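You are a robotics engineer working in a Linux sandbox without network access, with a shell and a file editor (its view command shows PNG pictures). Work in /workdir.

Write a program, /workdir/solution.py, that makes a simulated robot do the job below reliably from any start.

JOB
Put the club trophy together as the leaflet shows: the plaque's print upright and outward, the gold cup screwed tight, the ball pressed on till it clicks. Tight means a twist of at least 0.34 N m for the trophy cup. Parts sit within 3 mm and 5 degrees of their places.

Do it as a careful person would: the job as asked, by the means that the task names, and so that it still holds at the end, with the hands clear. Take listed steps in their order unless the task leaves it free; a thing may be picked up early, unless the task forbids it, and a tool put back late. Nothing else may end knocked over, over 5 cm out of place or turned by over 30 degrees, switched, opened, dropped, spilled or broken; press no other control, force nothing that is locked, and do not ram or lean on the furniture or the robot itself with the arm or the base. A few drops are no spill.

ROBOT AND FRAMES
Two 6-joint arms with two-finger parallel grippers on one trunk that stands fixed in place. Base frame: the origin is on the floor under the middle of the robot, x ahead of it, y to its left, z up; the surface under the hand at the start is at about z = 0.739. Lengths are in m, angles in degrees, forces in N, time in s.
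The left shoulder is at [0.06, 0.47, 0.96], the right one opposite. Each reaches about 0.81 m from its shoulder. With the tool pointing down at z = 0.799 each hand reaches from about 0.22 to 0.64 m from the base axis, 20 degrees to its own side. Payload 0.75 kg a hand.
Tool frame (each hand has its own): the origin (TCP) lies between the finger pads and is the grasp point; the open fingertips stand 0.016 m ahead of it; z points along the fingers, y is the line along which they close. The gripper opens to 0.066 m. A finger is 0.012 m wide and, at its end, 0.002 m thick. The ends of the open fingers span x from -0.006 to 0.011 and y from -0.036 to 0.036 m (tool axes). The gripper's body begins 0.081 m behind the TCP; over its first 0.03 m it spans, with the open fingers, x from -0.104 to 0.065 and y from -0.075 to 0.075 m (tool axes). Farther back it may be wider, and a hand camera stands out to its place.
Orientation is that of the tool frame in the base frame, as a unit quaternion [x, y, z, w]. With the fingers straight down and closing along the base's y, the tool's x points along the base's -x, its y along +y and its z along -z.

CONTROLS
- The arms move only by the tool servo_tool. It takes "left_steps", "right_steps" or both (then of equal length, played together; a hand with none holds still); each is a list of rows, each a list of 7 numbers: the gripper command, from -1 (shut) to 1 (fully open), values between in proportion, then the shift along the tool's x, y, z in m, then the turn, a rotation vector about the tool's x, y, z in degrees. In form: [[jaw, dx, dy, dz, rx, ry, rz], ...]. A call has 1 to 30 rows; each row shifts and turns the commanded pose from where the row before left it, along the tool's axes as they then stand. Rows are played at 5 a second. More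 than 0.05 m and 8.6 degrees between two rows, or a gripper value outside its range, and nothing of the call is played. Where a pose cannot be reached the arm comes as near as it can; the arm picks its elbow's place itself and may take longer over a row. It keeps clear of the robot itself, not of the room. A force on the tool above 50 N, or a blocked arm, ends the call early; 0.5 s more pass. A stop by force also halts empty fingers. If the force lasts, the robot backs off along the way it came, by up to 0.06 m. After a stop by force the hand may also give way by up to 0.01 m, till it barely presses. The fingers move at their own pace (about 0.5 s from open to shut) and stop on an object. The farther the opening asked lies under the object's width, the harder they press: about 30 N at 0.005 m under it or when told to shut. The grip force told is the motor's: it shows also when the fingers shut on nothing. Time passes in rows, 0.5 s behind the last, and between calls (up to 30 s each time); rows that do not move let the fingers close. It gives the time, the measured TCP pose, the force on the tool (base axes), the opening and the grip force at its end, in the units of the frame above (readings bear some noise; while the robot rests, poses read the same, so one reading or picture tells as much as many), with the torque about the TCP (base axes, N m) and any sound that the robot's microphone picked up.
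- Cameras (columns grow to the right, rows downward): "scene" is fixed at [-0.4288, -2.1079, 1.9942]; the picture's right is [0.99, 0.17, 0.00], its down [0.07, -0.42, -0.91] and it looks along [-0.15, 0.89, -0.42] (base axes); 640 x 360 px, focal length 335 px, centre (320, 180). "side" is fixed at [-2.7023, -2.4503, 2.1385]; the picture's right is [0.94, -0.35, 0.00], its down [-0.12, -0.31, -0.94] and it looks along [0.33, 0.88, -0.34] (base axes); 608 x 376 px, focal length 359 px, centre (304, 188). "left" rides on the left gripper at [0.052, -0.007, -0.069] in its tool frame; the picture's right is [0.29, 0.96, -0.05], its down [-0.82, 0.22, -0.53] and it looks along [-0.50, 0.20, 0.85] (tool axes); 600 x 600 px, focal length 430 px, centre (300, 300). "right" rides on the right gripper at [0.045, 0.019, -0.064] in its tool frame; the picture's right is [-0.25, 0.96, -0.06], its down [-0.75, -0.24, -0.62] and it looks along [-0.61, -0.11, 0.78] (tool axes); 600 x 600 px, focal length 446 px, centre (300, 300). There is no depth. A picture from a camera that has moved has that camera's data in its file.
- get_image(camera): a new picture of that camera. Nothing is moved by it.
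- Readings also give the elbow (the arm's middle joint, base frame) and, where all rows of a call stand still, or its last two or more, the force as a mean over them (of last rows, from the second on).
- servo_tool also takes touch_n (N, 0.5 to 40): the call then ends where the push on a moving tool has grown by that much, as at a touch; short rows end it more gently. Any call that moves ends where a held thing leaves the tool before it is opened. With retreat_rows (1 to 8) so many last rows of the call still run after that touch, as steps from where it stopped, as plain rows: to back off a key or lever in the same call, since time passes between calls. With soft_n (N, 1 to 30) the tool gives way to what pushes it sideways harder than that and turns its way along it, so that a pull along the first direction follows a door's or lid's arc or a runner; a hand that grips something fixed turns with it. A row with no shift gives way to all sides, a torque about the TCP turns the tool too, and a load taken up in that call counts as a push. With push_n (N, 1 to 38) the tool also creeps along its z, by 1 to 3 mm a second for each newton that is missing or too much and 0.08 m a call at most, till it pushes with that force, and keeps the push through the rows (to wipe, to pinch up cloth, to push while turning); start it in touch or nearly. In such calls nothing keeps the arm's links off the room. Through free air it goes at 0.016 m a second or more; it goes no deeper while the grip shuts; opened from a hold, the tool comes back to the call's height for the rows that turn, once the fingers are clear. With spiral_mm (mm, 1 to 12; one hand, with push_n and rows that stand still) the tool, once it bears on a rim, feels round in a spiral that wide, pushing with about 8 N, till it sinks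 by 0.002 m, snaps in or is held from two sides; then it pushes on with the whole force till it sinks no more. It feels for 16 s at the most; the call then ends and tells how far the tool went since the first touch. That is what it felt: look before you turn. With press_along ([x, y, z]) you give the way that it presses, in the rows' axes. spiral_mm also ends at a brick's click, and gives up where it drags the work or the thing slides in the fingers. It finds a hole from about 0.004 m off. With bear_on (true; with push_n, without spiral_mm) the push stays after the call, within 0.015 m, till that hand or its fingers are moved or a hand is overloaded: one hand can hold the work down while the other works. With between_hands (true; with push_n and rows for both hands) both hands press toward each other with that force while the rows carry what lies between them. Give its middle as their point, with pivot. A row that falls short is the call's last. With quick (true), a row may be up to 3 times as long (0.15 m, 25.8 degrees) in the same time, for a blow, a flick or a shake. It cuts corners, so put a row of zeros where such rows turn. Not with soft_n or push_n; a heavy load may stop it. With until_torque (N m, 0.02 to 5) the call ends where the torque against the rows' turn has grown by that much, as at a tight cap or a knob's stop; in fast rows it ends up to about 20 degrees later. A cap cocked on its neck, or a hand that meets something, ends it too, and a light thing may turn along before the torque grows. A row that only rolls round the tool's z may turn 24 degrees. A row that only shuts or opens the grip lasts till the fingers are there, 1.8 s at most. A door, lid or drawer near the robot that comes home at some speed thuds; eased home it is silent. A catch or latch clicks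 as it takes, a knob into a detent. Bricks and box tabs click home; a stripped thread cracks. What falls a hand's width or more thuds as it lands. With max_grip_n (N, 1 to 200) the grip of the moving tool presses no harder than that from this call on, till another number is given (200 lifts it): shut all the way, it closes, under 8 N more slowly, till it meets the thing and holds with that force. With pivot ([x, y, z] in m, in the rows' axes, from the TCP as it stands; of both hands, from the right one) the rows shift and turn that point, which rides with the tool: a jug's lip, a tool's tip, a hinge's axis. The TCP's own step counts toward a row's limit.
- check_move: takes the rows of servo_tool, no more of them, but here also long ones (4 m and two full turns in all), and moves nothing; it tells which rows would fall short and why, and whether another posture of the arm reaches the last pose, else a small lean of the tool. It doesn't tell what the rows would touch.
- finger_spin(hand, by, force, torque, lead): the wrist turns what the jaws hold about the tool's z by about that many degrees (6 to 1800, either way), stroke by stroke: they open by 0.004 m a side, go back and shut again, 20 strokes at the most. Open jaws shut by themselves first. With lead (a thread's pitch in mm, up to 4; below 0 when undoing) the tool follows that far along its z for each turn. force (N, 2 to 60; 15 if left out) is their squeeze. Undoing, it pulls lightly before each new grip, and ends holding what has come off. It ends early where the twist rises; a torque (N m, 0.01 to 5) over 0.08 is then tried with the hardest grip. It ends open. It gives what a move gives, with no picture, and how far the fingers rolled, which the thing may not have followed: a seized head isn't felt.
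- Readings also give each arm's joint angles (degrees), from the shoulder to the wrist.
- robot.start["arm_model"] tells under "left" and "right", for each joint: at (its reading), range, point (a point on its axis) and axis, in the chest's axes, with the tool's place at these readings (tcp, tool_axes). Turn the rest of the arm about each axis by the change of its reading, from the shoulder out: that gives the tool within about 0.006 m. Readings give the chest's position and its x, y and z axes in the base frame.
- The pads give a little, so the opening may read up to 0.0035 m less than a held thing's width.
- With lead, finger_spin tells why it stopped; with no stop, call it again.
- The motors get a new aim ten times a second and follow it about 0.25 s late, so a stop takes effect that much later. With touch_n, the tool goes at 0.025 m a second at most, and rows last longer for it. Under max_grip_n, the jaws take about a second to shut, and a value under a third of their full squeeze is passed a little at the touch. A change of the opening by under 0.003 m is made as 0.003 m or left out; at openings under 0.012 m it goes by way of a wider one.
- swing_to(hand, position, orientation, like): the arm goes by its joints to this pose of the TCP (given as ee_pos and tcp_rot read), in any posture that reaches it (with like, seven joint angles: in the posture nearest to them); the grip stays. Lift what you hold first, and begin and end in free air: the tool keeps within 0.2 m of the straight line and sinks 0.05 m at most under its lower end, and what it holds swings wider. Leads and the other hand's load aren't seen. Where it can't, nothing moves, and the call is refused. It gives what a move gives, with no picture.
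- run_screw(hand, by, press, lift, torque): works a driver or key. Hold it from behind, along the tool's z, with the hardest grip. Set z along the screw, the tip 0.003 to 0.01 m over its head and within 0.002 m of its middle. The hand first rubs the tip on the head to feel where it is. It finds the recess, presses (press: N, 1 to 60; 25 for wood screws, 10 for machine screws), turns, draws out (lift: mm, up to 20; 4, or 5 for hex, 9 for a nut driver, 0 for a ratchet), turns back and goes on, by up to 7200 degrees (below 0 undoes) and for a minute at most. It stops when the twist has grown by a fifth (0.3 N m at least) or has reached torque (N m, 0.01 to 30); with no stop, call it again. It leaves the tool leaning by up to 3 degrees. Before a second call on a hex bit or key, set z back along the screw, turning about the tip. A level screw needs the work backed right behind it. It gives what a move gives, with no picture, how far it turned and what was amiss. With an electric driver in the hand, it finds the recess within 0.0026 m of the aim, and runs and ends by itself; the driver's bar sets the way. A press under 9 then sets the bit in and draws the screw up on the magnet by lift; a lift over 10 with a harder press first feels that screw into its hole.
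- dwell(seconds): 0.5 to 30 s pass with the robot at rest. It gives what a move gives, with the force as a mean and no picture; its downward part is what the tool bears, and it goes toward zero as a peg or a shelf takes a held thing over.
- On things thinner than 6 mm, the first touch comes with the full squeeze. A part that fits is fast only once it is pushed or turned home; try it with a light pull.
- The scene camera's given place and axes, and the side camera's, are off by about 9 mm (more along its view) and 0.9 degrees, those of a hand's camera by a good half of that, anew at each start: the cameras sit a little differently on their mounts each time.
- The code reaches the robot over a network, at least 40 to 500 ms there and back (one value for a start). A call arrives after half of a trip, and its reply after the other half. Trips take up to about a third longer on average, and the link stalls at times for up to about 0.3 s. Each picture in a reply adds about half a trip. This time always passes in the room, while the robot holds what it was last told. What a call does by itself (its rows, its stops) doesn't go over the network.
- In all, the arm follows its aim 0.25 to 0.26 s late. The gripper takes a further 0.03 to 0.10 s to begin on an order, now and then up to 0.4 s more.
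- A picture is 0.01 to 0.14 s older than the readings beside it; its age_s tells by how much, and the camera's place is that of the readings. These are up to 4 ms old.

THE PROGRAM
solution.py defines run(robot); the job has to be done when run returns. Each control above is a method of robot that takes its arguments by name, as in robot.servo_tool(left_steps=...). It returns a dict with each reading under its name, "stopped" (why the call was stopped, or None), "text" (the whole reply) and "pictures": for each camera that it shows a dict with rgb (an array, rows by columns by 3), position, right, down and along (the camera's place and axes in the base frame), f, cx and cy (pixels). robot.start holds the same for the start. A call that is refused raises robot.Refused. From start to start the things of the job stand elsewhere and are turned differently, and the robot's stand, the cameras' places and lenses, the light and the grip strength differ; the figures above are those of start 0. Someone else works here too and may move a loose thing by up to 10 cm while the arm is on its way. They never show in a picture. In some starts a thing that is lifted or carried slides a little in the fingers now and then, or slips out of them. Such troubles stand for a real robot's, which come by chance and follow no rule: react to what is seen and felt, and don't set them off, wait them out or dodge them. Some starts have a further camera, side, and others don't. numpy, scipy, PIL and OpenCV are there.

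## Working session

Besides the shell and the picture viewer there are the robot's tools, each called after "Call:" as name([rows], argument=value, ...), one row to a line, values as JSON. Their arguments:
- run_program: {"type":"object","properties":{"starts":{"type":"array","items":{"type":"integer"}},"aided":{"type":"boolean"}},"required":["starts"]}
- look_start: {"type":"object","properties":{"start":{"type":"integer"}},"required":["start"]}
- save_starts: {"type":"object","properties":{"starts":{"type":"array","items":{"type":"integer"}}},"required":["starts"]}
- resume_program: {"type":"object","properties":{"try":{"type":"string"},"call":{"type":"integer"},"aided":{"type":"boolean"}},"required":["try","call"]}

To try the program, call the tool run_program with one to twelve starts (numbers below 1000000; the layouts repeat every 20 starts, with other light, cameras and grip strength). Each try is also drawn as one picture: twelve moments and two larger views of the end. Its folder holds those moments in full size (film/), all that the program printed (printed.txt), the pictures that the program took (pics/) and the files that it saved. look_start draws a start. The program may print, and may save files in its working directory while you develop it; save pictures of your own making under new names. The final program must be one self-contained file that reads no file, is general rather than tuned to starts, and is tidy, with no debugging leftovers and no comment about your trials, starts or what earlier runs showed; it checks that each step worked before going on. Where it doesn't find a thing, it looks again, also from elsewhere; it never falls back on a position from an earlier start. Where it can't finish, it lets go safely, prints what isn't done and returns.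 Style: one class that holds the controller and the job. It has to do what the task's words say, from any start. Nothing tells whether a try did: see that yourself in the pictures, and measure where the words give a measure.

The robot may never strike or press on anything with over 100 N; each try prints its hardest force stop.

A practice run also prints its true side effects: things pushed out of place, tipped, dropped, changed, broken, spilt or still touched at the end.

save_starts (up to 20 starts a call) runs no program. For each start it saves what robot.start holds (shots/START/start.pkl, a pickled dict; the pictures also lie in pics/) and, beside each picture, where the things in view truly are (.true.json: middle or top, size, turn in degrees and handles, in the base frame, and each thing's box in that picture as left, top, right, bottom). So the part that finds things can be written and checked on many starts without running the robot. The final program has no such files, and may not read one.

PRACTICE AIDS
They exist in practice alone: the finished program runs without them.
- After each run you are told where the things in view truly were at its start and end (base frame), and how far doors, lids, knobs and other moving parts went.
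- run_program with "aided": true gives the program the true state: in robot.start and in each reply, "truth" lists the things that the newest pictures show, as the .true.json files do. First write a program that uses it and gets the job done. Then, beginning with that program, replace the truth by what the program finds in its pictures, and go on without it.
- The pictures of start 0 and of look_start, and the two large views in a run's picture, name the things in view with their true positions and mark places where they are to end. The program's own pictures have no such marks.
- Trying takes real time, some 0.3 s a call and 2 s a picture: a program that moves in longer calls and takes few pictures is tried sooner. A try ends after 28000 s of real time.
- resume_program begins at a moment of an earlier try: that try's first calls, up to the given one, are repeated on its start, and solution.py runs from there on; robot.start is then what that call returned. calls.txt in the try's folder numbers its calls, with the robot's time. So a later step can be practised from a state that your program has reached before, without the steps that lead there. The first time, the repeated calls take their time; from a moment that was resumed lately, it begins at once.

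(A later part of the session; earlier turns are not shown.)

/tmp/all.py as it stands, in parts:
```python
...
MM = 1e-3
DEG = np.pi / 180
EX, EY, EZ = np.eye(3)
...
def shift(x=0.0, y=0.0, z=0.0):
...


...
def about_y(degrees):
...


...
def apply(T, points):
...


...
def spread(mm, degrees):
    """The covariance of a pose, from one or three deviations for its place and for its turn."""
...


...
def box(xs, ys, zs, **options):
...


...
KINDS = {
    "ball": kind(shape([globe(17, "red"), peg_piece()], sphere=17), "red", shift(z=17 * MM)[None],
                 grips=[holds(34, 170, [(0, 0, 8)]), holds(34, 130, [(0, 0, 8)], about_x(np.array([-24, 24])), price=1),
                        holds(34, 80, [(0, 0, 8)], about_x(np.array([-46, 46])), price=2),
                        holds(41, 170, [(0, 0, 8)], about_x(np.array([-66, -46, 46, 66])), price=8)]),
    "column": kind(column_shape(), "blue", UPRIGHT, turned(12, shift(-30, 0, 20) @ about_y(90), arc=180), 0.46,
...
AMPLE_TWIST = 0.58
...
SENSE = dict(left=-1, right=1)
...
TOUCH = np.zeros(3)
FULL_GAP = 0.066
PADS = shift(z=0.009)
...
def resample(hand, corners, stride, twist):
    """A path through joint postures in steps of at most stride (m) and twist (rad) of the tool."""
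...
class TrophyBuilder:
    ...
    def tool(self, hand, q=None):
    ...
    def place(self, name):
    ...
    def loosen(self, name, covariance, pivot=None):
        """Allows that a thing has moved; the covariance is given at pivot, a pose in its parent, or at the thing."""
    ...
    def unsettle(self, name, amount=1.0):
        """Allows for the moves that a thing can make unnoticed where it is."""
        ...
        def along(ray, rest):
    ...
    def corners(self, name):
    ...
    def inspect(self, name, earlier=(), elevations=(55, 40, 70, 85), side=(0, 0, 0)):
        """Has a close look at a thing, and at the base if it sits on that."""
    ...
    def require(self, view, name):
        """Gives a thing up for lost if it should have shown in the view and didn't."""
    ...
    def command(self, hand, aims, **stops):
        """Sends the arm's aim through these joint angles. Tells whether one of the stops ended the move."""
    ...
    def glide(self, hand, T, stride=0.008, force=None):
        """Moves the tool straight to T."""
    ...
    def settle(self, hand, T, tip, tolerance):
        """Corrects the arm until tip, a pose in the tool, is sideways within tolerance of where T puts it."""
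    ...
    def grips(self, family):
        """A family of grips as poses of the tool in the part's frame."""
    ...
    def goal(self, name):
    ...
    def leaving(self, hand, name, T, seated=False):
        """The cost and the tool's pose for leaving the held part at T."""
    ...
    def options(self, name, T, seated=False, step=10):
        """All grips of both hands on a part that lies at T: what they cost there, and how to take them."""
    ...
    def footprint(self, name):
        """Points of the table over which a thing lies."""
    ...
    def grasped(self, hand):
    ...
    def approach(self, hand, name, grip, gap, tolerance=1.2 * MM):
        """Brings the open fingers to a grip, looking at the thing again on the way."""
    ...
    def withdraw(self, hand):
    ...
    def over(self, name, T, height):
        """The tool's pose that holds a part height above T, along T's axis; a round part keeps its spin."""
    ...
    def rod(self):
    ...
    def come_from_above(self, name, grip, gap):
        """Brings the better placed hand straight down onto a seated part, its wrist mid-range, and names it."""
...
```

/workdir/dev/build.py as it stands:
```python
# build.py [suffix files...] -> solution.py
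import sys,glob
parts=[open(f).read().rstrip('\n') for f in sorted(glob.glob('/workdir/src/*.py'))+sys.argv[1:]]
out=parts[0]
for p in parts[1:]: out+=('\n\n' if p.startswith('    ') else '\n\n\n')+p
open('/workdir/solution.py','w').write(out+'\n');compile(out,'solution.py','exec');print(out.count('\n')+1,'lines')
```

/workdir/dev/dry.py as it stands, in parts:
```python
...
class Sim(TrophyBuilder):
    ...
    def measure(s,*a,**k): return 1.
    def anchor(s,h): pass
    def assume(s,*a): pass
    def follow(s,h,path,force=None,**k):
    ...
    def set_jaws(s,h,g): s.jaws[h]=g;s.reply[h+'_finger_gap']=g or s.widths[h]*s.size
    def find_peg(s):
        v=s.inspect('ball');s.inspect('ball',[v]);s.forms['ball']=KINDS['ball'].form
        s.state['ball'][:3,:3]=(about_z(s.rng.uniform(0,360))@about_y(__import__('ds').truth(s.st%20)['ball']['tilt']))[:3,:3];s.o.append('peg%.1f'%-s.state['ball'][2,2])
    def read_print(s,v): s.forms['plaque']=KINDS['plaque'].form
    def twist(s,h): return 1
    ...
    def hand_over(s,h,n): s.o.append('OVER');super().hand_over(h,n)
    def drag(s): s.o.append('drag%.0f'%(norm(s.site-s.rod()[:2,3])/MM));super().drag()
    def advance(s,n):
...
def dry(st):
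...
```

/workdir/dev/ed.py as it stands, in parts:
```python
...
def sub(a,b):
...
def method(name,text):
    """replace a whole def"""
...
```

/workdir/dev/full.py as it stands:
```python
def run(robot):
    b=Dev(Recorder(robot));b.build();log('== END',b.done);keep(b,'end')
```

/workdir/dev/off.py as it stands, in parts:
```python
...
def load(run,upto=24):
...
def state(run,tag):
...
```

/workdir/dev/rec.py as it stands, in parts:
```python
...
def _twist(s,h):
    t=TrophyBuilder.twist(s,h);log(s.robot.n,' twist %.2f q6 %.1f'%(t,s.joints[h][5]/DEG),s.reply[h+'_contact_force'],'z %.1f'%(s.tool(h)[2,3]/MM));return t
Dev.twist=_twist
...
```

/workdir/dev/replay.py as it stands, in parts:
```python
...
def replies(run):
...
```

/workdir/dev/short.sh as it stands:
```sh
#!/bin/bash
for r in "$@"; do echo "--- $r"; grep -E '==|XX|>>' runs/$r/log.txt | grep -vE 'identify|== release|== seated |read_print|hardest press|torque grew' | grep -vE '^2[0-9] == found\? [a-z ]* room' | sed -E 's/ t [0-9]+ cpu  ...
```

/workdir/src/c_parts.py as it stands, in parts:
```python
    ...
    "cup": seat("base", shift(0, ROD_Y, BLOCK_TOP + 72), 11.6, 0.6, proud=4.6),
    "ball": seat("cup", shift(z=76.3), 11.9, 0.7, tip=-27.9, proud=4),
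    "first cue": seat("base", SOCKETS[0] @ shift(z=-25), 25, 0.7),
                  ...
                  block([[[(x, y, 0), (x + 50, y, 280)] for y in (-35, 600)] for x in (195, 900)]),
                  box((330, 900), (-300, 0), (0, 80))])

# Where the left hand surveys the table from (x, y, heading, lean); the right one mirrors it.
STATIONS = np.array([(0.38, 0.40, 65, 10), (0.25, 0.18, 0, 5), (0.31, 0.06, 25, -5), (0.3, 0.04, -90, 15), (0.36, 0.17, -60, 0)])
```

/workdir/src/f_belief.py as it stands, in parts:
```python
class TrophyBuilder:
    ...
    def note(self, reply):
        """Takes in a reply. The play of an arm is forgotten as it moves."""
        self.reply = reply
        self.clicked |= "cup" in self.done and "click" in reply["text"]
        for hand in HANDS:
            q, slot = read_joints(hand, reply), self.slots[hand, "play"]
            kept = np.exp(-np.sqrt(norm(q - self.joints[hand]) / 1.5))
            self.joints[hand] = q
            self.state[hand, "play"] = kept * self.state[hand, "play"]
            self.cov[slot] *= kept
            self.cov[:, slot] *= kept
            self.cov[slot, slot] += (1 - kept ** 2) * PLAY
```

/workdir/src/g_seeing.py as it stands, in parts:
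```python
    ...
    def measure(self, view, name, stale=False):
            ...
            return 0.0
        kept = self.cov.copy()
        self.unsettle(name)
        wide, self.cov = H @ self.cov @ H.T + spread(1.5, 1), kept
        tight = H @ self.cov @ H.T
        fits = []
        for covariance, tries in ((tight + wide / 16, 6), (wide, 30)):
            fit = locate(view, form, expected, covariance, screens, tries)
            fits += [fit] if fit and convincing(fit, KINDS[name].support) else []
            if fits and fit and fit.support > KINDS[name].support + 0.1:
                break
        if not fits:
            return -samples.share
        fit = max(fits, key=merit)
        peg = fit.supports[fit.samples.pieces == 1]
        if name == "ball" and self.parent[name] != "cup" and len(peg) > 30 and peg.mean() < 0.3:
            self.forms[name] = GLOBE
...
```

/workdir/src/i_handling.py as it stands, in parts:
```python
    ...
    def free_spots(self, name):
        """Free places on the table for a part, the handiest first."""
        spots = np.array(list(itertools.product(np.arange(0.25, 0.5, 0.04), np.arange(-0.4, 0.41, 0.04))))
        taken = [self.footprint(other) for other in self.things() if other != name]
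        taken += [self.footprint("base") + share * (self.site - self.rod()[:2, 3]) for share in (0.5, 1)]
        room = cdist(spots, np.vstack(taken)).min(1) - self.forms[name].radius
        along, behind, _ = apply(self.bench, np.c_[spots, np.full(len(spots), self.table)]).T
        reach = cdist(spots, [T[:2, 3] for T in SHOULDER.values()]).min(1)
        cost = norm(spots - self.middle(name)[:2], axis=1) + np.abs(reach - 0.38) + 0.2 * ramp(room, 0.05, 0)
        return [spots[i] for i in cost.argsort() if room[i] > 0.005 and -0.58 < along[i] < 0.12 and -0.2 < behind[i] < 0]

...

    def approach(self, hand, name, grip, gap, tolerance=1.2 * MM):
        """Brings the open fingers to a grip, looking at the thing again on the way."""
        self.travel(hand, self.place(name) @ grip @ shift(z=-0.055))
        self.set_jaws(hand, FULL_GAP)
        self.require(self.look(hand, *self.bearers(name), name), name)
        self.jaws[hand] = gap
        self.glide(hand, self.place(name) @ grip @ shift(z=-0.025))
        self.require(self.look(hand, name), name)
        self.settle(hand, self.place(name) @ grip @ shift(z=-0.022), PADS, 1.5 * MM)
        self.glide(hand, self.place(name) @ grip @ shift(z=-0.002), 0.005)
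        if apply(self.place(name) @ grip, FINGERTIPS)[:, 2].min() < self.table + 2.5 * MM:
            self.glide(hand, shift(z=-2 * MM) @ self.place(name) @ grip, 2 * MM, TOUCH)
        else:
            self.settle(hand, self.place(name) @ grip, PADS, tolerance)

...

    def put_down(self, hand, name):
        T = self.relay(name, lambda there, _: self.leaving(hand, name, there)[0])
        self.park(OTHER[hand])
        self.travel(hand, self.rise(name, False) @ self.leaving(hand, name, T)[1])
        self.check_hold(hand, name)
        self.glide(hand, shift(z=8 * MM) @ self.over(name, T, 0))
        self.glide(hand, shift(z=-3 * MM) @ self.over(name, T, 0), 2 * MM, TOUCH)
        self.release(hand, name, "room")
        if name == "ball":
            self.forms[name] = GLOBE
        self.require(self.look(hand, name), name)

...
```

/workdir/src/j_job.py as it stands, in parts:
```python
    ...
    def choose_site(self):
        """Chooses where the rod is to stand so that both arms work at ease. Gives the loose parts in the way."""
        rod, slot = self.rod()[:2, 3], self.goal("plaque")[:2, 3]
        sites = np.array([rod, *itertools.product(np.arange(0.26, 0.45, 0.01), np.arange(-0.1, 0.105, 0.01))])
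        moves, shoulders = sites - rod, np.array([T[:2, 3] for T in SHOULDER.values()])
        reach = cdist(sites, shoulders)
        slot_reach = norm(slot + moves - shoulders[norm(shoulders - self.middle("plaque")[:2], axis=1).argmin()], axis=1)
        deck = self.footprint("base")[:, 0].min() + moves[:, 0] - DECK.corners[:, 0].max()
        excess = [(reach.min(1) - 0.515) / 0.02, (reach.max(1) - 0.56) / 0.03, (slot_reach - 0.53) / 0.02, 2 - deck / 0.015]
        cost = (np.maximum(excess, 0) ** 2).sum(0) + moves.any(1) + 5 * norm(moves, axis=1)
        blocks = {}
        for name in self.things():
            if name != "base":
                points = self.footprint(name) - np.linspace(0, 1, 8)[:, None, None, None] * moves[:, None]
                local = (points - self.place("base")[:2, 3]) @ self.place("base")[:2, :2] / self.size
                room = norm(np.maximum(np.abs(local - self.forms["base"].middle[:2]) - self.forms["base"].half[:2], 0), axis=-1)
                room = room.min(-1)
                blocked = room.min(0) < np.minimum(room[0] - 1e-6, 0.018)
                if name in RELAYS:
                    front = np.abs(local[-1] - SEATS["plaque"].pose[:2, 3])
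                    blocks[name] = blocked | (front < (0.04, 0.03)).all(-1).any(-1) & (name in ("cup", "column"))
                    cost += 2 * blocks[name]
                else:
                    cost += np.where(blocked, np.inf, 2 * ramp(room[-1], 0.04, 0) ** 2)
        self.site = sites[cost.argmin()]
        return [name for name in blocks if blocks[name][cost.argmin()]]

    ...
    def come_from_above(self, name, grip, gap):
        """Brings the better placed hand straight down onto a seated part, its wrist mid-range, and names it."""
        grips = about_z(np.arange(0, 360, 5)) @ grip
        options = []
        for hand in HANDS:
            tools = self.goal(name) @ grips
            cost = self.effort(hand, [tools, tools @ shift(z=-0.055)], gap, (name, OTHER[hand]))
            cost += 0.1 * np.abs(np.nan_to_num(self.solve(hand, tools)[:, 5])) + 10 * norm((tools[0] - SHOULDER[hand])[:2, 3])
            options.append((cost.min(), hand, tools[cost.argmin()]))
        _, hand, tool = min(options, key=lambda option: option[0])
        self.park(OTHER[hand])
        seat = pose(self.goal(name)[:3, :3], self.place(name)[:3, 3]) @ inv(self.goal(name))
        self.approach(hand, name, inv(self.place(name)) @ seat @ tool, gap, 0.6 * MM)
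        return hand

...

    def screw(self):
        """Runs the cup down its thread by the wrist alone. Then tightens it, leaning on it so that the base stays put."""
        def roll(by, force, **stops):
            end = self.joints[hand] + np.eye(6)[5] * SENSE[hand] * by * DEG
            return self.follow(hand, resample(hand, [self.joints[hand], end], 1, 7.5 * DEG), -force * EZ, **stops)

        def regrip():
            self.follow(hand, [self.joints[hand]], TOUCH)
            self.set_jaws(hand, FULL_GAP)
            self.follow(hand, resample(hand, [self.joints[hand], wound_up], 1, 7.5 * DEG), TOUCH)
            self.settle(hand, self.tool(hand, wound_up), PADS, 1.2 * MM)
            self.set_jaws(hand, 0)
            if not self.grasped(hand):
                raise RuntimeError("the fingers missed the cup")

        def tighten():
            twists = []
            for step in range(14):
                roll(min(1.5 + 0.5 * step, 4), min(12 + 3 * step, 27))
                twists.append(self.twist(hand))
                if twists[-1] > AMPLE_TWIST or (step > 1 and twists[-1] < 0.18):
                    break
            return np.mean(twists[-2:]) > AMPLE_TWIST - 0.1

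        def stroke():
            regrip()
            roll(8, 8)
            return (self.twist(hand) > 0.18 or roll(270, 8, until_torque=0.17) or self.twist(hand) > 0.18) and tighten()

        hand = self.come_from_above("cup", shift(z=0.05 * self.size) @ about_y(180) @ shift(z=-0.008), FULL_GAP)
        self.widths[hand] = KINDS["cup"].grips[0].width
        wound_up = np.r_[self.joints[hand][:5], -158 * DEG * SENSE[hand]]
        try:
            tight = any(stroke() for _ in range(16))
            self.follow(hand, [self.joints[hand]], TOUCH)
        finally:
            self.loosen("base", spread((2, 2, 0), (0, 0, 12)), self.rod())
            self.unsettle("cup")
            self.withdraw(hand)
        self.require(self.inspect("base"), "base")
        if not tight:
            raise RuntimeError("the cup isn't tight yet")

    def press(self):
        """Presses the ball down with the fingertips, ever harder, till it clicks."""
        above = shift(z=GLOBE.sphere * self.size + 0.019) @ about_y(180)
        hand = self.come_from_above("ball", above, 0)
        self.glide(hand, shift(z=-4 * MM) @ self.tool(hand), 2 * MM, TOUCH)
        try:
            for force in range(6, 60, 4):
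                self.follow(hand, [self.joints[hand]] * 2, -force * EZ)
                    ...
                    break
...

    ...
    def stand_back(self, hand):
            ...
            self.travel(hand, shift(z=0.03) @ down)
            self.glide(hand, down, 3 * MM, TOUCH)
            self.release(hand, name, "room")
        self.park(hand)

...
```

View /tmp/m.png

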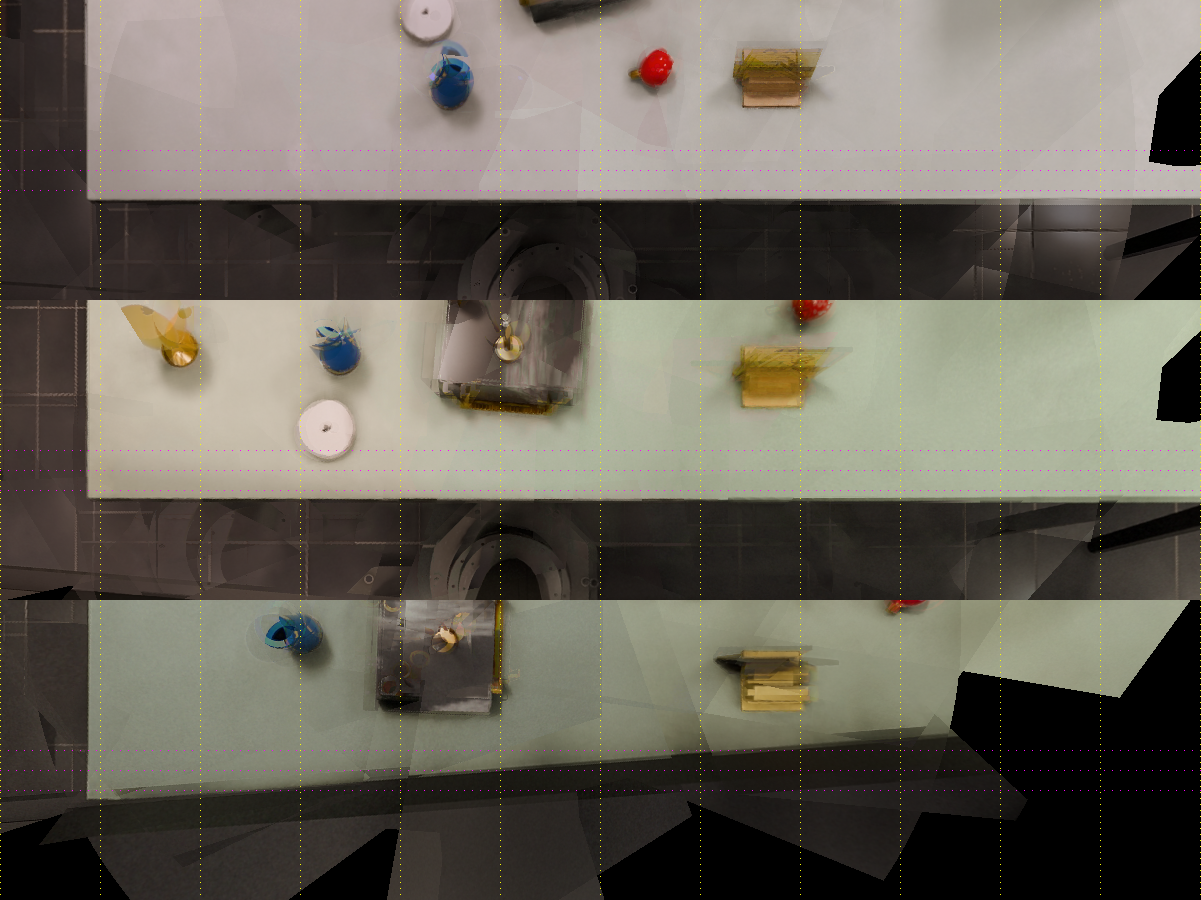

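```bash
cd /workdir && awk '$1>=178 && $1<=313' runs/019_start11/log.txt | grep twist | cut -c1-80; grep '>>' runs/019_start11/log.txt | head -3 | cut -c1-80; echo; awk '$1>=284 && $1<=430' runs/019_start7/log.txt | grep twist | cut -c1-80; awk '$1>=318 && $1<=337' runs/019_start11/log.txt | cut -c1-150 | tail -14;  awk '$1>=231 && $1<=237' runs/019_start7/log.txt; python dev/pics.py 019_start7 4 350 235:cup 237:cup 237 231:cup -f
```

```text
202  twist 0.06 q6 150.3 [5.5, -6.8, 12.2] z 910.5
204  twist 0.07 q6 -119.2 [-1.0, 0.5, 3.0] z 909.2
216  twist 0.05 q6 150.3 [3.0, -4.9, 7.6] z 912.7
218  twist 0.06 q6 -119.4 [1.3, 2.3, 4.1] z 911.6
226  twist 0.09 q6 150.1 [1.9, -3.7, 8.8] z 909.4
228  twist 0.07 q6 -119.6 [1.9, -5.1, 5.6] z 908.8
237  twist 0.04 q6 149.9 [4.0, -4.1, 11.2] z 911.4
241  twist 0.02 q6 48.1 [-0.5, 2.6, 11.3] z 910.9
242  twist 0.08 q6 46.4 [-1.2, 3.3, 15.2] z 910.9
243  twist 0.08 q6 44.3 [0.2, -0.6, 20.5] z 910.9
251  twist 0.06 q6 150.3 [0.4, -2.8, 7.8] z 909.3
253  twist 0.06 q6 -119.5 [2.5, -3.3, 4.5] z 908.5
260  twist 0.04 q6 150.4 [0.5, -0.1, 2.7] z 910.1
262  twist 0.08 q6 -119.2 [0.7, -2.5, 5.9] z 909.1
269  twist 0.03 q6 150.0 [5.2, -6.5, 9.2] z 913.1
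271  twist 0.50 q6 -118.1 [-0.1, -1.7, 9.0] z 912.3
272  twist 0.30 q6 -118.1 [-0.8, -0.1, 8.8] z 912.3
273  twist 0.43 q6 -118.2 [0.7, -2.4, 11.5] z 912.3
274  twist 0.55 q6 -118.3 [1.7, -2.8, 16.0] z 912.3
275  twist 0.72 q6 -118.4 [2.3, -3.0, 18.3] z 912.3
302  twist 0.51 q6 152.2 [2.8, -6.4, 12.1] z 907.4
303  twist 0.35 q6 152.1 [2.8, -3.3, 12.5] z 907.3
304  twist 0.49 q6 152.0 [0.4, -3.2, 15.7] z 907.3
305  twist 0.60 q6 151.8 [3.2, -7.8, 20.0] z 907.3
  >> 238 servo_tool ['stopped in row 16 (left hand): the torque grew by the amou
  >> 403 servo_tool ['heard: snap']
  >> 523 servo_tool ['stopped in row 4 (left hand): the force on the tool passed

299  twist 0.09 q6 -150.2 [4.4, 9.4, 11.4] z 905.9
301  twist 0.05 q6 119.9 [3.8, 2.1, 6.1] z 904.2
315  twist 0.03 q6 -150.2 [4.0, 5.9, 12.8] z 904.1
317  twist 0.02 q6 119.9 [-0.1, 2.7, 3.6] z 902.9
333  twist 0.03 q6 -150.1 [3.4, 7.3, 14.5] z 904.7
335  twist 0.03 q6 119.8 [1.5, 1.4, 9.4] z 902.8
351  twist 0.08 q6 -150.0 [3.7, 8.3, 11.5] z 901.5
355  twist 0.08 q6 -114.7 [-2.6, -1.1, 10.0] z 901.2
356  twist 0.06 q6 -113.1 [0.6, 2.5, 16.3] z 901.2
357  twist 0.06 q6 -110.8 [1.2, 2.7, 17.1] z 901.0
365  twist 0.07 q6 -150.1 [-1.0, -1.4, 2.3] z 905.7
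367  twist 0.02 q6 119.9 [1.4, 5.4, 4.4] z 904.5
374  twist 0.04 q6 -150.4 [-0.9, -1.5, 5.3] z 907.9
376  twist 0.49 q6 117.9 [2.4, 2.9, 9.9] z 907.3
377  twist 0.47 q6 118.1 [5.2, 7.6, 15.8] z 907.2
378  twist 0.45 q6 118.3 [2.0, 3.3, 13.8] z 907.1
379  twist 0.50 q6 119.0 [-2.1, -2.0, 14.9] z 906.9
380  twist 0.57 q6 120.0 [1.5, 1.8, 18.8] z 906.8
381  twist 0.59 q6 121.6 [3.1, 5.2, 22.0] z 906.4
419  twist 0.43 q6 -151.4 [0.1, 0.7, 6.8] z 905.3
420  twist 0.41 q6 -151.3 [2.6, 4.1, 10.6] z 905.2
421  twist 0.54 q6 -150.9 [4.1, 4.9, 17.2] z 905.1
422  twist 0.62 q6 -150.1 [4.0, 6.3, 20.7] z 905.0
324 look right  bal(0.7 s0.78 d0.7) 
325  settle 1 [-0.9 -0.6 -1.6 | 0.1 -0.1 0.3] -> [-1.4 -0.2 1.1 | 0.1 -0.3 -0.3]
326  glide [-0.1 -0.4 1.2 | 0.0 -0.2 0.1] F [1.7, -0.4, 3.2] gap 47.3 
327  settle 1 [-0.4 0.1 -3.2 | -0.1 0.2 -0.2] -> [0.5 0.3 -0.4 | -0.1 0.3 0.1]
329  glide [-2.8 -0.8 -0.1 | -0.2 0.4 0.1] F [-0.8, -0.7, -4.3] gap 32.9 [443.0 -61.6 -130.3 | -34.5 39.0 0.0]
330 look right  bal(0.7 s0.76 d0.2) ball [443.2 -61.5 -130.2 | -34.5 39.1 0.0]
330 == put_down right ball t 745 cpu 118
332 look right  bal(0.7 s0.80 d0.4) ball [444.6 -130.4 -131.2 | -53.2 7.2 0.0]
333  glide [-3.6 -1.6 -1.4 | -0.2 0.8 0.1] F [-2.8, -1.4, 1.7] gap 32.9 [445.2 -135.0 -164.5 | -53.6 6.9 0.0]
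334  glide [-2.5 -1.4 4.6 | -0.1 0.6 0.2] F [-10.1, -4.3, 32.1] gap 32.9 [445.2 -133.8 -169.5 | -53.5 6.9 0.0]
334 == release right ball room t 754 cpu 119
336  glide [-2.5 -0.2 -0.6 | -0.2 0.4 0.1] F [-0.9, -0.2, -4.2] gap 46.9 
337 look right  bal(1.0 s0.74 d1.9) 
337 == find_peg t 759 cpu 119
231 look left  bas(0.4 s0.75 d1.9) cup(0.9 s0.75 d0.4) 
231 == seated? cup True [0.2 -0.3 3.8 | -0.1 -0.3 0.0]
231 == screw t 495 cpu 98
235 look right  bas(0.4 s0.70 d0.2) cup(0.8 s0.81 d1.2) 
236  glide [-0.6 -1.4 -1.9 | -0.1 0.4 -0.1] F [0.6, 1.4, 2.0] gap 65.7 
237 look right  cup(-0.8 s0.81 d0.0) 
237 XX screw RuntimeError("the cup isn't where it was") < come_from_above approach require lose
```

View /tmp/m.png

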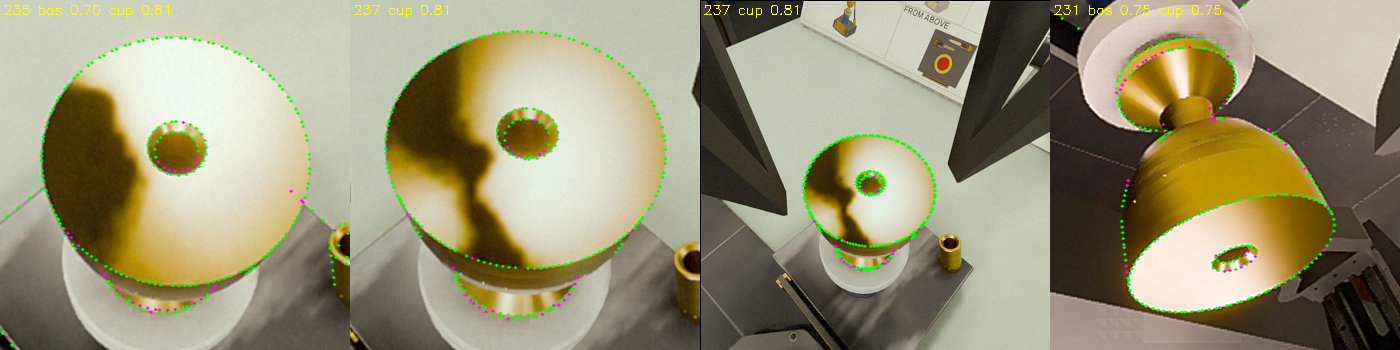

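```bash
cd /workdir && cat > /tmp/a.py <<'EOF'
exec(open('/workdir/dev/off.py').read())
n='ball';h='right'
for run,t0,t1 in (('019_start11',313,330),('019_start11',337,359),('019_start7',430,463)):
    b=state(run,t1);print(run,'leaving',b.leaving(h,n,b.goal(n),True)[0],b.state[n][:3,3]/MM,b.state[n][:3,2],b.goal(n)[:3,3])
    print(b.options(n,b.goal(n),True)[0][len(b.options(n,b.goal(n),True)[0])//2:][:35].round(1))
EOF
python /tmp/a.py;  awk '$1>=359 && $1<=410' runs/019_start11/log.txt | cut -c1-150; python - <<'EOF'
exec(open('/workdir/dev/replay.py').read())
for run,a,b,h in (('019_start11',397,410,'left'),('019_start7',523,534,'right')):
    f=open(f'runs/{run}/replies.pkl','rb')
    for i in range(b):
        n,kw,r=pickle.load(f)
        if i>=a: print(i,r[h+'_ee_pos'],r[h+'_contact_force'],'snap' in r['text'],[k for k in r if 'hear' in k or 'sound' in k])
EOF
```

```text
019_start11 leaving inf [-0.16  0.16  7.8 ] [ 0.24  0.72 -0.65] [0.3  0.06 0.93]
[inf inf inf inf inf inf 6.7 5.8 4.1 3.4 1.8 1.1 0.8 0.5 0.3 0.1 0.4 inf 0.7 0.1 0.3 0.5 0.8 1.1 2.1 3.5 4.3 5.  inf inf inf inf inf inf inf]
019_start11 leaving 0.2435950830579907 [-0.72  0.33 10.07] [-0.66 -0.   -0.75] [0.3  0.06 0.93]
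[inf inf inf inf inf inf 6.7 5.7 4.2 3.5 1.9 1.1 0.8 0.5 0.3 0.1 0.4 inf 0.7 0.1 0.3 0.5 0.8 1.1 2.  3.7 4.3 5.  inf inf inf inf inf inf inf]
019_start7 leaving inf [2.52 0.4  6.1 ] [-0.9   0.39  0.18] [ 0.31 -0.03  0.92]
[inf inf inf inf inf inf 6.2 5.1 4.4 3.2 1.7 1.1 0.8 0.5 0.3 0.1 0.  0.  0.  0.1 0.3 0.5 0.8 1.1 1.9 3.6 4.4 5.1 inf inf inf inf inf inf inf]
359 look right  bal(0.8 s0.80 d1.0) ball [448.2 -134.6 -129.9 | -50.7 8.8 0.0]
359 == insert right ball t 824 cpu 128
362 look right  bal(0.8 s0.79 d0.5) ball [3.4 -6.1 35.3 | 0.8 -0.1 0.0]
364 look left  bas(0.5 s0.69 d1.2) pla(0.8 s0.67 d3.8!) col(0.4 s0.71 d1.7) dis(0.8 s0.87 d0.4) cup(0.8 s0.79 d1.0) bal(0.7 s0.66 d3.2) ball [4.1 -3.9
366 look left  bas(0.5 s0.66 d0.4) col(-0.3 s0.36 d0.0) dis(0.6 s0.75 d0.5) cup(0.8 s0.84 d0.2) bal(0.7 s0.75 d0.6) ball [4.1 -3.8 35.3 | -1.4 0.3 0.0
367  glide [-5.5 -1.6 -4.6 | -0.6 0.6 -0.1] F [-0.5, -2.5, 0.6] gap 32.1 [1.3 -6.1 14.1 | -0.7 -0.5 0.0]
371  settle 4 [-6.0 -1.3 -1.8 | -0.6 0.7 0.0] -> [-0.1 -0.1 0.2 | -0.0 0.3 0.1]
372 look left  cup(0.7 s0.79 d0.0) bal(0.7 s0.78 d1.2) ball [0.5 0.8 15.8 | -0.4 -0.0 0.0]
374  settle 2 [0.8 -0.5 -0.1 | -0.0 0.4 0.0] -> [-0.6 -0.5 -0.5 | -0.0 0.4 -0.1]
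375  glide [0.5 -0.6 -0.8 | 0.1 -0.3 -0.2] F [1.7, 2.8, 2.8] gap 32.1 [0.7 0.6 5.1 | 0.3 0.1 -0.0]
376 look left  cup(0.5 s0.80 d0.1) bal(0.6 s0.83 d0.8) ball [0.5 1.2 5.3 | 0.3 0.1 -0.0]
377  glide [0.6 -0.5 1.2 | 0.6 -0.1 -0.3] F [3.2, 2.4, 2.3] gap 32.1 [0.3 0.6 3.2 | 0.2 0.5 -0.0]
378 look left  cup(0.5 s0.79 d0.1) bal(0.6 s0.88 d0.6) ball [0.3 1.0 3.4 | 0.1 0.6 -0.0]
378 == release right ball cup t 860 cpu 131
380  glide [-3.0 -2.8 -0.9 | -0.5 0.2 0.1] F [0.7, -1.3, -2.7] gap 47.1 
380 == seated ball t 865 cpu 131
383 look right  cup(0.6 s0.77 d0.2) bal(0.7 s0.87 d2.6) 
383 == seated? ball True [-0.2 -0.6 1.5 | 0.0 0.6 -0.0]
383 == press t 869 cpu 132
387 look left  bas(0.5 s0.80 d0.7) cup(0.5 s0.76 d0.4) bal(0.7 s0.80 d0.7) 
388  glide [-1.6 0.6 0.8 | 0.1 -0.0 0.0] F [0.5, -1.5, 2.9] gap 0.0 
389 look left  bal(0.7 s0.72 d0.7) 
390  settle 1 [1.2 -0.8 -3.2 | -0.1 0.1 -0.0] -> [0.2 -0.9 -0.4 | -0.1 0.1 -0.0]
391  glide [-1.6 1.4 -1.1 | 0.3 0.1 0.0] F [0.1, -1.9, 3.6] gap 0.0 
398  settle 7 [2.0 -0.8 -0.9 | -0.1 0.3 -0.0] -> [0.0 -0.1 0.8 | 0.1 -0.6 -0.1]
399  glide [-0.8 0.9 1.8 | -0.1 -0.0 -0.0] F [2.3, -5.8, 15.0] gap 0.0 
408  glide [-1.5 3.5 -3.8 | 0.7 0.5 0.1] F [-0.6, 0.3, -3.9] gap 0.0 
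408 XX press RuntimeError("the ball didn't click") <
408 == seated ball t 914 cpu 132
397 [0.291, 0.0543, 0.9672] [-2.6, 3.5, 0.7] False []
398 [0.2925, 0.053, 0.9669] [2.6, -7.5, 1.9] False []
399 [0.2917, 0.0539, 0.9647] [2.3, -5.8, 15.0] False []
400 [0.2916, 0.0542, 0.9647] [2.8, -4.9, 10.3] False []
401 [0.2912, 0.0547, 0.9648] [4.5, -6.7, 15.1] False []
402 [0.2908, 0.0554, 0.9648] [1.7, -3.6, 16.8] False []
403 [0.29, 0.0565, 0.9635] [4.5, -5.7, 17.9] True ['heard']
404 [0.2901, 0.0566, 0.9634] [3.0, -6.2, 24.1] False []
405 [0.2901, 0.0565, 0.9634] [4.9, -8.0, 31.2] False []
406 [0.2901, 0.0565, 0.9634] [4.1, -5.9, 35.1] False []
407 [0.2901, 0.0564, 0.9633] [4.9, -8.8, 44.0] False []
408 [0.2885, 0.0604, 0.9995] [-0.6, 0.3, -3.9] False []
409 [0.2257, 0.0363, 0.9676] [1.4, 2.5, -1.0] False []
523 [0.3108, -0.0226, 0.9686] [-0.7, -1.0, 6.6] False []
524 [0.3105, -0.0233, 0.9684] [-3.4, -4.0, 5.6] False []
525 [0.3104, -0.0233, 0.9682] [-1.2, 0.8, 11.6] False []
526 [0.3101, -0.0234, 0.9681] [-2.7, -1.6, 13.8] False []
527 [0.31, -0.0232, 0.968] [1.8, 4.4, 20.4] False []
528 [0.3097, -0.0231, 0.9677] [-1.6, -1.4, 21.1] False []
529 [0.3096, -0.0238, 0.9673] [-1.5, -0.5, 24.8] False []
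530 [0.309, -0.024, 0.9664] [-1.7, -1.8, 29.5] True ['heard']
531 [0.3088, -0.024, 0.9663] [-3.7, -4.2, 31.0] False []
532 [0.3088, -0.0238, 0.9662] [1.5, 5.4, 41.2] False []
533 [0.3088, -0.0264, 1.0043] [-4.4, -8.7, -3.3] False []
```

```bash
cd /workdir && cat > /tmp/e.py <<'EOF'
exec(open('/workdir/dev/ed.py').read())
sub('''"cup" in self.done and "click" in reply["text"]''','''"cup" in self.done and any(sound in str(reply.get("heard")) for sound in ("snap", "click"))''')
sub("tip=-27.9, proud=4)","tip=-27.9, proud=2)")
sub("""                  box((330, 900), (-300, 0), (0, 80))])
""","""                  box((330, 900), (-300, 0), (0, 80))])
TABLE_EDGE = -0.25
""")
sub("-0.58 < along[i] < 0.12 and -0.2 < behind[i] < 0]","-0.58 < along[i] < 0.12 and TABLE_EDGE + 0.06 < behind[i] < 0]")
sub("np.arange(0.25, 0.5, 0.04), np.arange(-0.4, 0.41, 0.04)","np.arange(0.25, 0.55, 0.04), np.arange(-0.4, 0.41, 0.04)")
sub("np.arange(0.26, 0.45, 0.01), np.arange(-0.1, 0.105, 0.01)","np.arange(0.26, 0.48, 0.01), np.arange(-0.15, 0.155, 0.01)")
sub("""        excess = [(reach.min(1) - 0.515) / 0.02, (reach.max(1) - 0.56) / 0.03, (slot_reach - 0.53) / 0.02, 2 - deck / 0.015]
""","""        edge = apply(self.bench, self.corners("base"))[:, 1].min() + moves @ self.bench[1, :2] - TABLE_EDGE
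        excess = [(reach.min(1) - 0.505) / 0.015, (reach.max(1) - 0.56) / 0.06, (slot_reach - 0.53) / 0.025,
                  2 - deck / 0.015, 5 - edge / 0.005]
""")
sub("""apply(self.bench, self.corners("base"))[:, 1].min() + moves @ self.bench[1, :2] - TABLE_EDGE""","""((self.footprint("base") + moves[:, None]) @ self.bench[1, :2]).min(1) + self.bench[1, 3] - TABLE_EDGE""")
method('convincing','''
def convincing(fit, support, tracked):
    """Whether a fit is true. Missing colours must be made up for by the outline, less so for a thing that is tracked."""
    lack = max(0.35 - np.mean(list(fit.colours.values()) or [1]), 0)
    return fit.support > support + lack * (0.45 if tracked else 1.6)
''')
sub("convincing(fit, KINDS[name].support)","convincing(fit, KINDS[name].support, not stale)")
method('screw','''
    def screw(self):
        """Runs the cup down its thread by the wrist alone, feeling the twist after every few degrees.
        Then tightens it, leaning on it so that the base stays put."""
        def lean(force):
            self.follow(hand, [self.joints[hand]], -force * EZ)

        def roll(degrees):
            self.command(hand, [self.aims[hand] + np.eye(6)[5] * SENSE[hand] * degrees * DEG])
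            return self.twist(hand)

        def regrip():
            lean(0)
            self.set_jaws(hand, FULL_GAP)
            self.follow(hand, resample(hand, [self.joints[hand], wound_up], 1, 7.5 * DEG), TOUCH)
            self.settle(hand, self.tool(hand, wound_up), PADS, 1.5 * MM)
            self.set_jaws(hand, 0)
            if not self.grasped(hand):
                raise RuntimeError("the fingers missed the cup")
            lean(8)

        def tighten():
            lean(26)
            twists = [roll(1)]
            while np.mean(twists[-2:]) < AMPLE_TWIST and len(twists) < (20 if twists[-1] > 0.17 else 3):
                twists.append(roll(0.4))
            lean(8)
            return np.mean(twists[-2:]) > AMPLE_TWIST - 0.1

        def stroke():
            regrip()
            return any(roll(14) > 0.17 and tighten() for _ in range(21))

        hand = self.come_from_above("cup", shift(z=0.05 * self.size) @ about_y(180) @ shift(z=-0.008), FULL_GAP)
        self.widths[hand] = KINDS["cup"].grips[0].width
        wound_up = np.r_[self.joints[hand][:5], -158 * DEG * SENSE[hand]]
        try:
            tight = any(stroke() for _ in range(10))
            lean(0)
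        finally:
            self.loosen("base", spread((2, 2, 0), (0, 0, 12)), self.rod())
            self.unsettle("cup")
            self.withdraw(hand)
        self.require(self.inspect("base"), "base")
        if not tight:
            raise RuntimeError("the cup isn't tight yet")
''')
sub("inv(self.place(name)) @ seat @ tool, gap, 0.6 * MM)","inv(self.place(name)) @ seat @ tool, gap)")
sub("def approach(self, hand, name, grip, gap, tolerance=1.2 * MM):","def approach(self, hand, name, grip, gap):")
sub("self.place(name) @ grip, PADS, tolerance)","self.place(name) @ grip, PADS, 1.1 * MM)")
sub('''self.come_from_above("ball", above, 0)''','''self.come_from_above("ball", above, 0.01)''')
sub("GLOBE.sphere * self.size + 0.019","GLOBE.sphere * self.size + 0.018")
sub("""        self.glide(hand, shift(z=-3 * MM) @ self.over(name, T, 0), 2 * MM, TOUCH)
""","""        self.touch_down(hand, self.over(name, T, 0))
""")
sub("""    def put_down(self, hand, name):""","""    def touch_down(self, hand, T):
        \"\"\"Lowers the tool to about T, till the table takes the load.\"\"\"
        for height in np.arange(4, -7, -2) * MM:
            self.glide(hand, shift(z=height) @ T, 2 * MM, TOUCH)
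            if self.reply[hand + "_contact_force"][2] > 7:
                break

    def put_down(self, hand, name):""")
sub("            self.glide(hand, down, 3 * MM, TOUCH)\n","            self.touch_down(hand, down)\n")
EOF
python /tmp/e.py; sed -i "s/    def anchor(s,h): pass/    def anchor(s,h): pass\n    def command(s,*a): pass/; s/'drag%.0f'%(norm(s.site-s.rod()\[:2,3\])\/MM)/'drag%.0f%s'%(norm(s.site-s.rod()[:2,3])\/MM,s.site)/; s/__import__('ds').truth(s.st%20)\['ball'\]\['tilt'\]/70 if any('peg' in x for x in s.o) else &/" dev/dry.py; python dev/dry.py $(seq 0 19)
```

```text
0 23s peg-0.4 bal:r0.0 DOWN drag174[ 0.39 -0.08] pla:r0.0 >1.9 col:l0.1 >0.1 dis:l0.1 >0.1 cup:l0.1 >0.1 peg-0.3 bal:r0.2 >0.2 fir:r0.0 >0.1 sec:r0.1 >0.0
1 31s drag131[ 0.29 -0.08] pla:r0.0 >0.6 col:l0.1 >0.1 dis:l0.1 >0.1 cup:r0.0 >0.0 peg0.5 bal:r3.1 DOWN peg-0.3 bal:r0.3 >0.4 fir:r0.0 >0.1 sec:r0.1 >0.0
2 31s peg0.5 bal:r0.8 DOWN col:l0.0 DOWN drag123[ 0.35 -0.02] pla:r0.0 >0.6 col:l0.0 >0.0 dis:l0.0 >0.0 cup:l0.0 >0.0 peg-0.3 bal:r0.1 >0.2 fir:r0.0 >0.1 sec:r0.0 >0.0
3 25s drag72[0.29 0.05] pla:r0.0 >1.2 col:r0.0 >0.0 dis:l0.3 >0.0 cup:l0.0 >0.0 peg0.5 bal:r0.1 >3.2 fir:r0.2 >1.7 sec:r0.0 >0.1
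4 23s drag58[ 0.39 -0.08] pla:r0.0 >1.4 col:l0.1 >0.1 dis:r0.0 >0.0 cup:l0.1 >0.1 peg-0.4 bal:r0.0 >0.4 fir:r0.0 >0.1 sec:r0.1 >0.1
5 31s drag56[0.34 0.05] pla:r0.0 >0.6 col:l0.0 >0.0 dis:l0.0 >0.0 cup:l0.0 >0.0 peg0.5 bal:r1.3 DOWN peg-0.3 bal:r0.4 >0.2 fir:r0.1 >0.2 sec:l0.8 >0.2
6 31s drag58[ 0.31 -0.03] pla:r0.0 >0.9 col:l0.0 >0.0 dis:l2.0 >0.1 cup:l0.0 >0.0 peg0.5 bal:r1.3 DOWN peg-0.3 bal:r0.4 >0.4 fir:r0.1 >0.2 sec:r0.0 >0.0
7 20s drag102[ 0.37 -0.07] pla:r0.0 >1.1 col:l0.1 >0.2 dis:l0.1 >0.1 cup:l0.1 >0.4 peg0.5 bal:r1.9 >2.2 fir:r0.0 >0.1 sec:r0.1 >0.0
8 20s drag19[ 0.37 -0.07] pla:r0.0 >1.6 col:l0.1 >0.2 dis:l0.1 >0.1 cup:l0.1 >0.1 peg-0.4 bal:r0.4 >0.1 fir:r0.0 >0.1 sec:r0.1 >0.0
9 27s pla:r0.0 >0.7 col:l0.1 >0.1 dis:r2.6 >0.0 cup:l0.1 >0.1 peg0.5 bal:r0.2 DOWN peg-0.3 bal:r0.5 >0.5 fir:r0.0 >0.1 sec:r0.1 >0.0
10 30s drag106[ 0.4 -0.1] pla:r0.0 >1.1 col:l0.2 >0.2 dis:l0.1 >0.2 cup:l0.2 >0.2 peg0.5 bal:r0.6 DOWN peg-0.3 bal:r0.1 >0.2 fir:r0.0 >0.1 sec:r0.0 >0.0
11 23s pla:r0.0 >1.1 col:l0.0 >0.0 dis:l0.0 >0.0 cup:r0.0 >0.0 peg-0.4 bal:r0.1 >0.4 fir:r0.1 >0.4 sec:r0.1 >0.2
12 20s drag81[ 0.37 -0.08] pla:r0.0 >1.2 col:l0.1 >0.1 dis:l0.1 >0.3 cup:l0.1 >0.1 peg-0.4 bal:r0.6 >0.4 fir:r0.0 >0.1 sec:r0.0 >0.0
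13 21s drag145[ 0.35 -0.04] pla:r0.0 >2.2 col:l0.0 >0.1 dis:l0.0 >0.0 cup:l0.0 >0.2 peg-0.4 bal:r0.5 >0.2 fir:r0.0 >0.1 sec:r0.1 >0.0
14 32s drag45[ 0.32 -0.04] pla:r0.0 >1.5 col:l0.0 >0.0 dis:l0.0 >0.0 cup:l0.0 >0.0 peg0.5 bal:r103.9 DOWN peg-0.3 bal:r0.2 >0.5 fir:r0.1 >0.4 sec:r0.0 >0.0
15 27s drag21[ 0.3  -0.07] pla:r0.0 >0.7 col:l0.1 >0.1 dis:l0.0 >0.1 cup:r0.0 >0.0 peg0.5 bal:r4.6 >1.1 fir:r0.0 >0.1 sec:r0.0 >0.0
16 21s drag155[ 0.37 -0.06] pla:r0.0 >1.1 col:r0.1 >0.1 dis:l0.1 >0.1 cup:l0.1 >0.1 peg-0.4 bal:r3.8 >0.2 fir:r0.1 >0.2 sec:r0.0 >0.0
17 23s cup:l0.0 DOWN drag115[0.35 0.04] pla:r0.0 >1.5 col:l0.0 >0.0 dis:l0.0 >0.0 cup:l0.0 >0.0 peg-0.4 bal:r1.4 >1.4 fir:r0.1 >0.1 sec:r0.4 >1.6
18 19s drag99[ 0.31 -0.03] pla:r0.0 >1.0 col:l0.0 >0.0 dis:l0.0 >0.0 cup:l0.0 >0.0 peg-0.4 bal:r0.2 >0.5 fir:r0.0 >0.1 sec:r0.1 >0.0
19 23s drag41[ 0.3  -0.02] pla:r0.0 >0.7 col:l0.0 >0.0 dis:l0.0 >0.0 cup:l0.1 >0.0 peg0.5 bal:l2.2 >3.1 fir:r0.0 >0.1 sec:r0.0 >0.0
```

```bash
cd /workdir && sed -i "s/t=TrophyBuilder.twist(s,h);log(/t=TrophyBuilder.twist(s,h);t>.15 and log(/" dev/rec.py && python dev/build.py dev/rec.py dev/full.py
```

```text
2033 lines
```

Call:
run_program(starts=[0,7,11,10], aided=true)

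```text
start 0: the program ran to its end; ended at 1631 s after 947 calls; force stops 1, the hardest at 50 N; side effects: tr cue0 on the floor; picture: runs/020_start0/film.png
truly, at the start (base frame, m): trophy base middle [0.543, 0.0, 0.798], turned -161.0 degrees; model cue middle [0.555, -0.18, 0.826], turned -86.0 degrees; model cue middle [0.559, -0.233, 0.826], turned -86.0 degrees; trophy column middle [0.395, 0.108, 0.768], turned 140.0 degrees; marble disc middle [0.466, 0.137, 0.745], turned 81.0 degrees; plaque middle [0.427, -0.211, 0.768], turned -86.0 degrees; trophy cup middle [0.538, 0.235, 0.768], turned 8.0 degrees; ball finial middle [0.424, -0.089, 0.753], turned 99.0 degrees
truly, at the end (base frame, m): trophy base middle [0.426, -0.06, 0.798], turned -163.0 degrees; model cue middle [0.559, -0.233, 0.826], turned -86.0 degrees; trophy column middle [0.423, -0.051, 0.806], turned 61.0 degrees; trophy cup middle [0.424, -0.051, 0.876], turned 151.0 degrees
ball: the ball doesn't go in
ball: the ball doesn't go in
ball: the right arm didn't get there: stopped in row 4 (right hand): the force on the tool passed its limit at 50 N (the readings are from after the stop); the commanded pose is now the measured one
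first cue: the first cue isn't where it was
first cue: no hand can take the first cue
first cue: no hand can take the first cue
first cue: no hand can take the first cue
first cue: no hand can take the first cue
first cue: no hand can take the first cue
first cue: no hand can take the first cue
first cue: no hand can take the first cue
first cue: no hand can take the first cue
first cue: no hand can take the first cue
first cue: no hand can take the first cue
first cue: no hand can take the first cue
first cue: no hand can take the first cue
first cue: no hand can take the first cue
first cue: no hand can take the first cue
first cue: no hand can take the first cue
first cue: no hand can take the first cue
first cue: no hand can take the first cue
first cue: no hand can take the first cue
first cue: no hand can take the first cue
first cue: no hand can take the first cue
first cue: no hand can take the first cue
Not done: first cue, second cue

start 7: the program ran to its end; ended at 983 s after 496 calls; force stops 0; side effects: none; picture: runs/020_start7/film.png
truly, at the start (base frame, m): trophy base middle [0.432, 0.017, 0.796], turned -90.0 degrees; model cue middle [0.55, -0.209, 0.826], turned -85.0 degrees; model cue middle [0.554, -0.265, 0.826], turned -85.0 degrees; trophy column middle [0.412, 0.186, 0.764], turned -46.0 degrees; marble disc middle [0.335, 0.192, 0.739], turned -89.0 degrees; plaque middle [0.422, -0.245, 0.764], turned -85.0 degrees; trophy cup middle [0.406, 0.346, 0.764], turned 2.0 degrees; ball finial middle [0.489, -0.269, 0.753], turned -51.0 degrees; trophy leaflet middle [0.704, 0.224, 0.869], turned -85.0 degrees
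truly, at the end (base frame, m): trophy base middle [0.381, -0.066, 0.796], turned -90.0 degrees; model cue middle [0.415, -0.055, 0.858], turned -107.0 degrees; model cue middle [0.433, -0.077, 0.858], turned 11.0 degrees; trophy column middle [0.371, -0.066, 0.805], turned -98.0 degrees; marble disc middle [0.371, -0.067, 0.842], turned -5.0 degrees; plaque middle [0.322, -0.066, 0.764], turned -90.0 degrees; trophy cup middle [0.372, -0.067, 0.879], turned -172.0 degrees; ball finial middle [0.371, -0.066, 0.922], turned 133.0 degrees
The trophy is put together.

start 11: the program ran to its end; ended at 1080 s after 538 calls; force stops 0; side effects: none; picture: runs/020_start11/film.png
truly, at the start (base frame, m): trophy base middle [0.3, 0.057, 0.801], turned -7.0 degrees; model cue middle [0.364, -0.256, 0.83], turned -94.0 degrees; model cue middle [0.36, -0.31, 0.83], turned -94.0 degrees; trophy column middle [0.315, 0.194, 0.77], turned -74.0 degrees; marble disc middle [0.403, 0.15, 0.746], turned 96.0 degrees; plaque middle [0.256, -0.253, 0.77], turned -94.0 degrees; trophy cup middle [0.366, -0.184, 0.77], turned 127.0 degrees; ball finial middle [0.306, -0.405, 0.755], turned 138.0 degrees; trophy leaflet middle [0.585, 0.151, 0.864], turned -89.0 degrees; wiring chart middle [0.548, -0.29, 0.864], turned 86.0 degrees
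truly, at the end (base frame, m): trophy base middle [0.302, 0.063, 0.801], turned -13.0 degrees; model cue middle [0.298, 0.097, 0.862], turned 54.0 degrees; model cue middle [0.324, 0.109, 0.862], turned -113.0 degrees; trophy column middle [0.301, 0.053, 0.81], turned -77.0 degrees; marble disc middle [0.3, 0.054, 0.846], turned 54.0 degrees; plaque middle [0.289, 0.007, 0.77], turned -13.0 degrees; trophy cup middle [0.3, 0.054, 0.882], turned 54.0 degrees; ball finial middle [0.3, 0.054, 0.923], turned -3.0 degrees; wiring chart middle [0.548, -0.29, 0.864], turned 86.0 degrees
ball: the ball isn't where it was
The trophy is put together.

start 10: the program ran to its end; ended at 1512 s after 779 calls; force stops 0; side effects: tr base is still touched; picture: runs/020_start10/film.png
truly, at the start (base frame, m): trophy base middle [0.477, -0.041, 0.806], turned 123.0 degrees; model cue middle [0.502, -0.268, 0.835], turned -97.0 degrees; model cue middle [0.495, -0.323, 0.835], turned -97.0 degrees; trophy column middle [0.571, 0.138, 0.774], turned -158.0 degrees; marble disc middle [0.368, 0.192, 0.75], turned 75.0 degrees; plaque middle [0.37, -0.278, 0.774], turned -97.0 degrees; trophy cup middle [0.469, 0.202, 0.774], turned 97.0 degrees; ball finial middle [0.48, -0.475, 0.764], turned -164.0 degrees; trophy leaflet middle [0.738, 0.119, 0.879], turned -96.0 degrees
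truly, at the end (base frame, m): trophy base middle [0.241, -0.159, 0.802], turned 106.0 degrees; model cue middle [0.502, -0.268, 0.835], turned -97.0 degrees; model cue middle [0.495, -0.323, 0.835], turned -97.0 degrees; trophy column middle [0.247, -0.156, 0.813], turned 148.0 degrees; marble disc middle [0.235, -0.154, 0.847], turned -83.0 degrees; plaque middle [0.303, -0.142, 0.789], turned 106.0 degrees; trophy cup middle [0.224, -0.153, 0.882], turned 85.0 degrees; ball finial middle [0.48, -0.475, 0.764], turned -164.0 degrees
cup: the base isn't where it was
cup: the fingers missed the cup
cup: the cup isn't where it was
cup: the fingers missed the cup
cup: the cup isn't where it was
cup: the fingers missed the cup
cup: the cup isn't where it was
can't find the cup or the base
Not done: cup, ball, first cue, second cue
```

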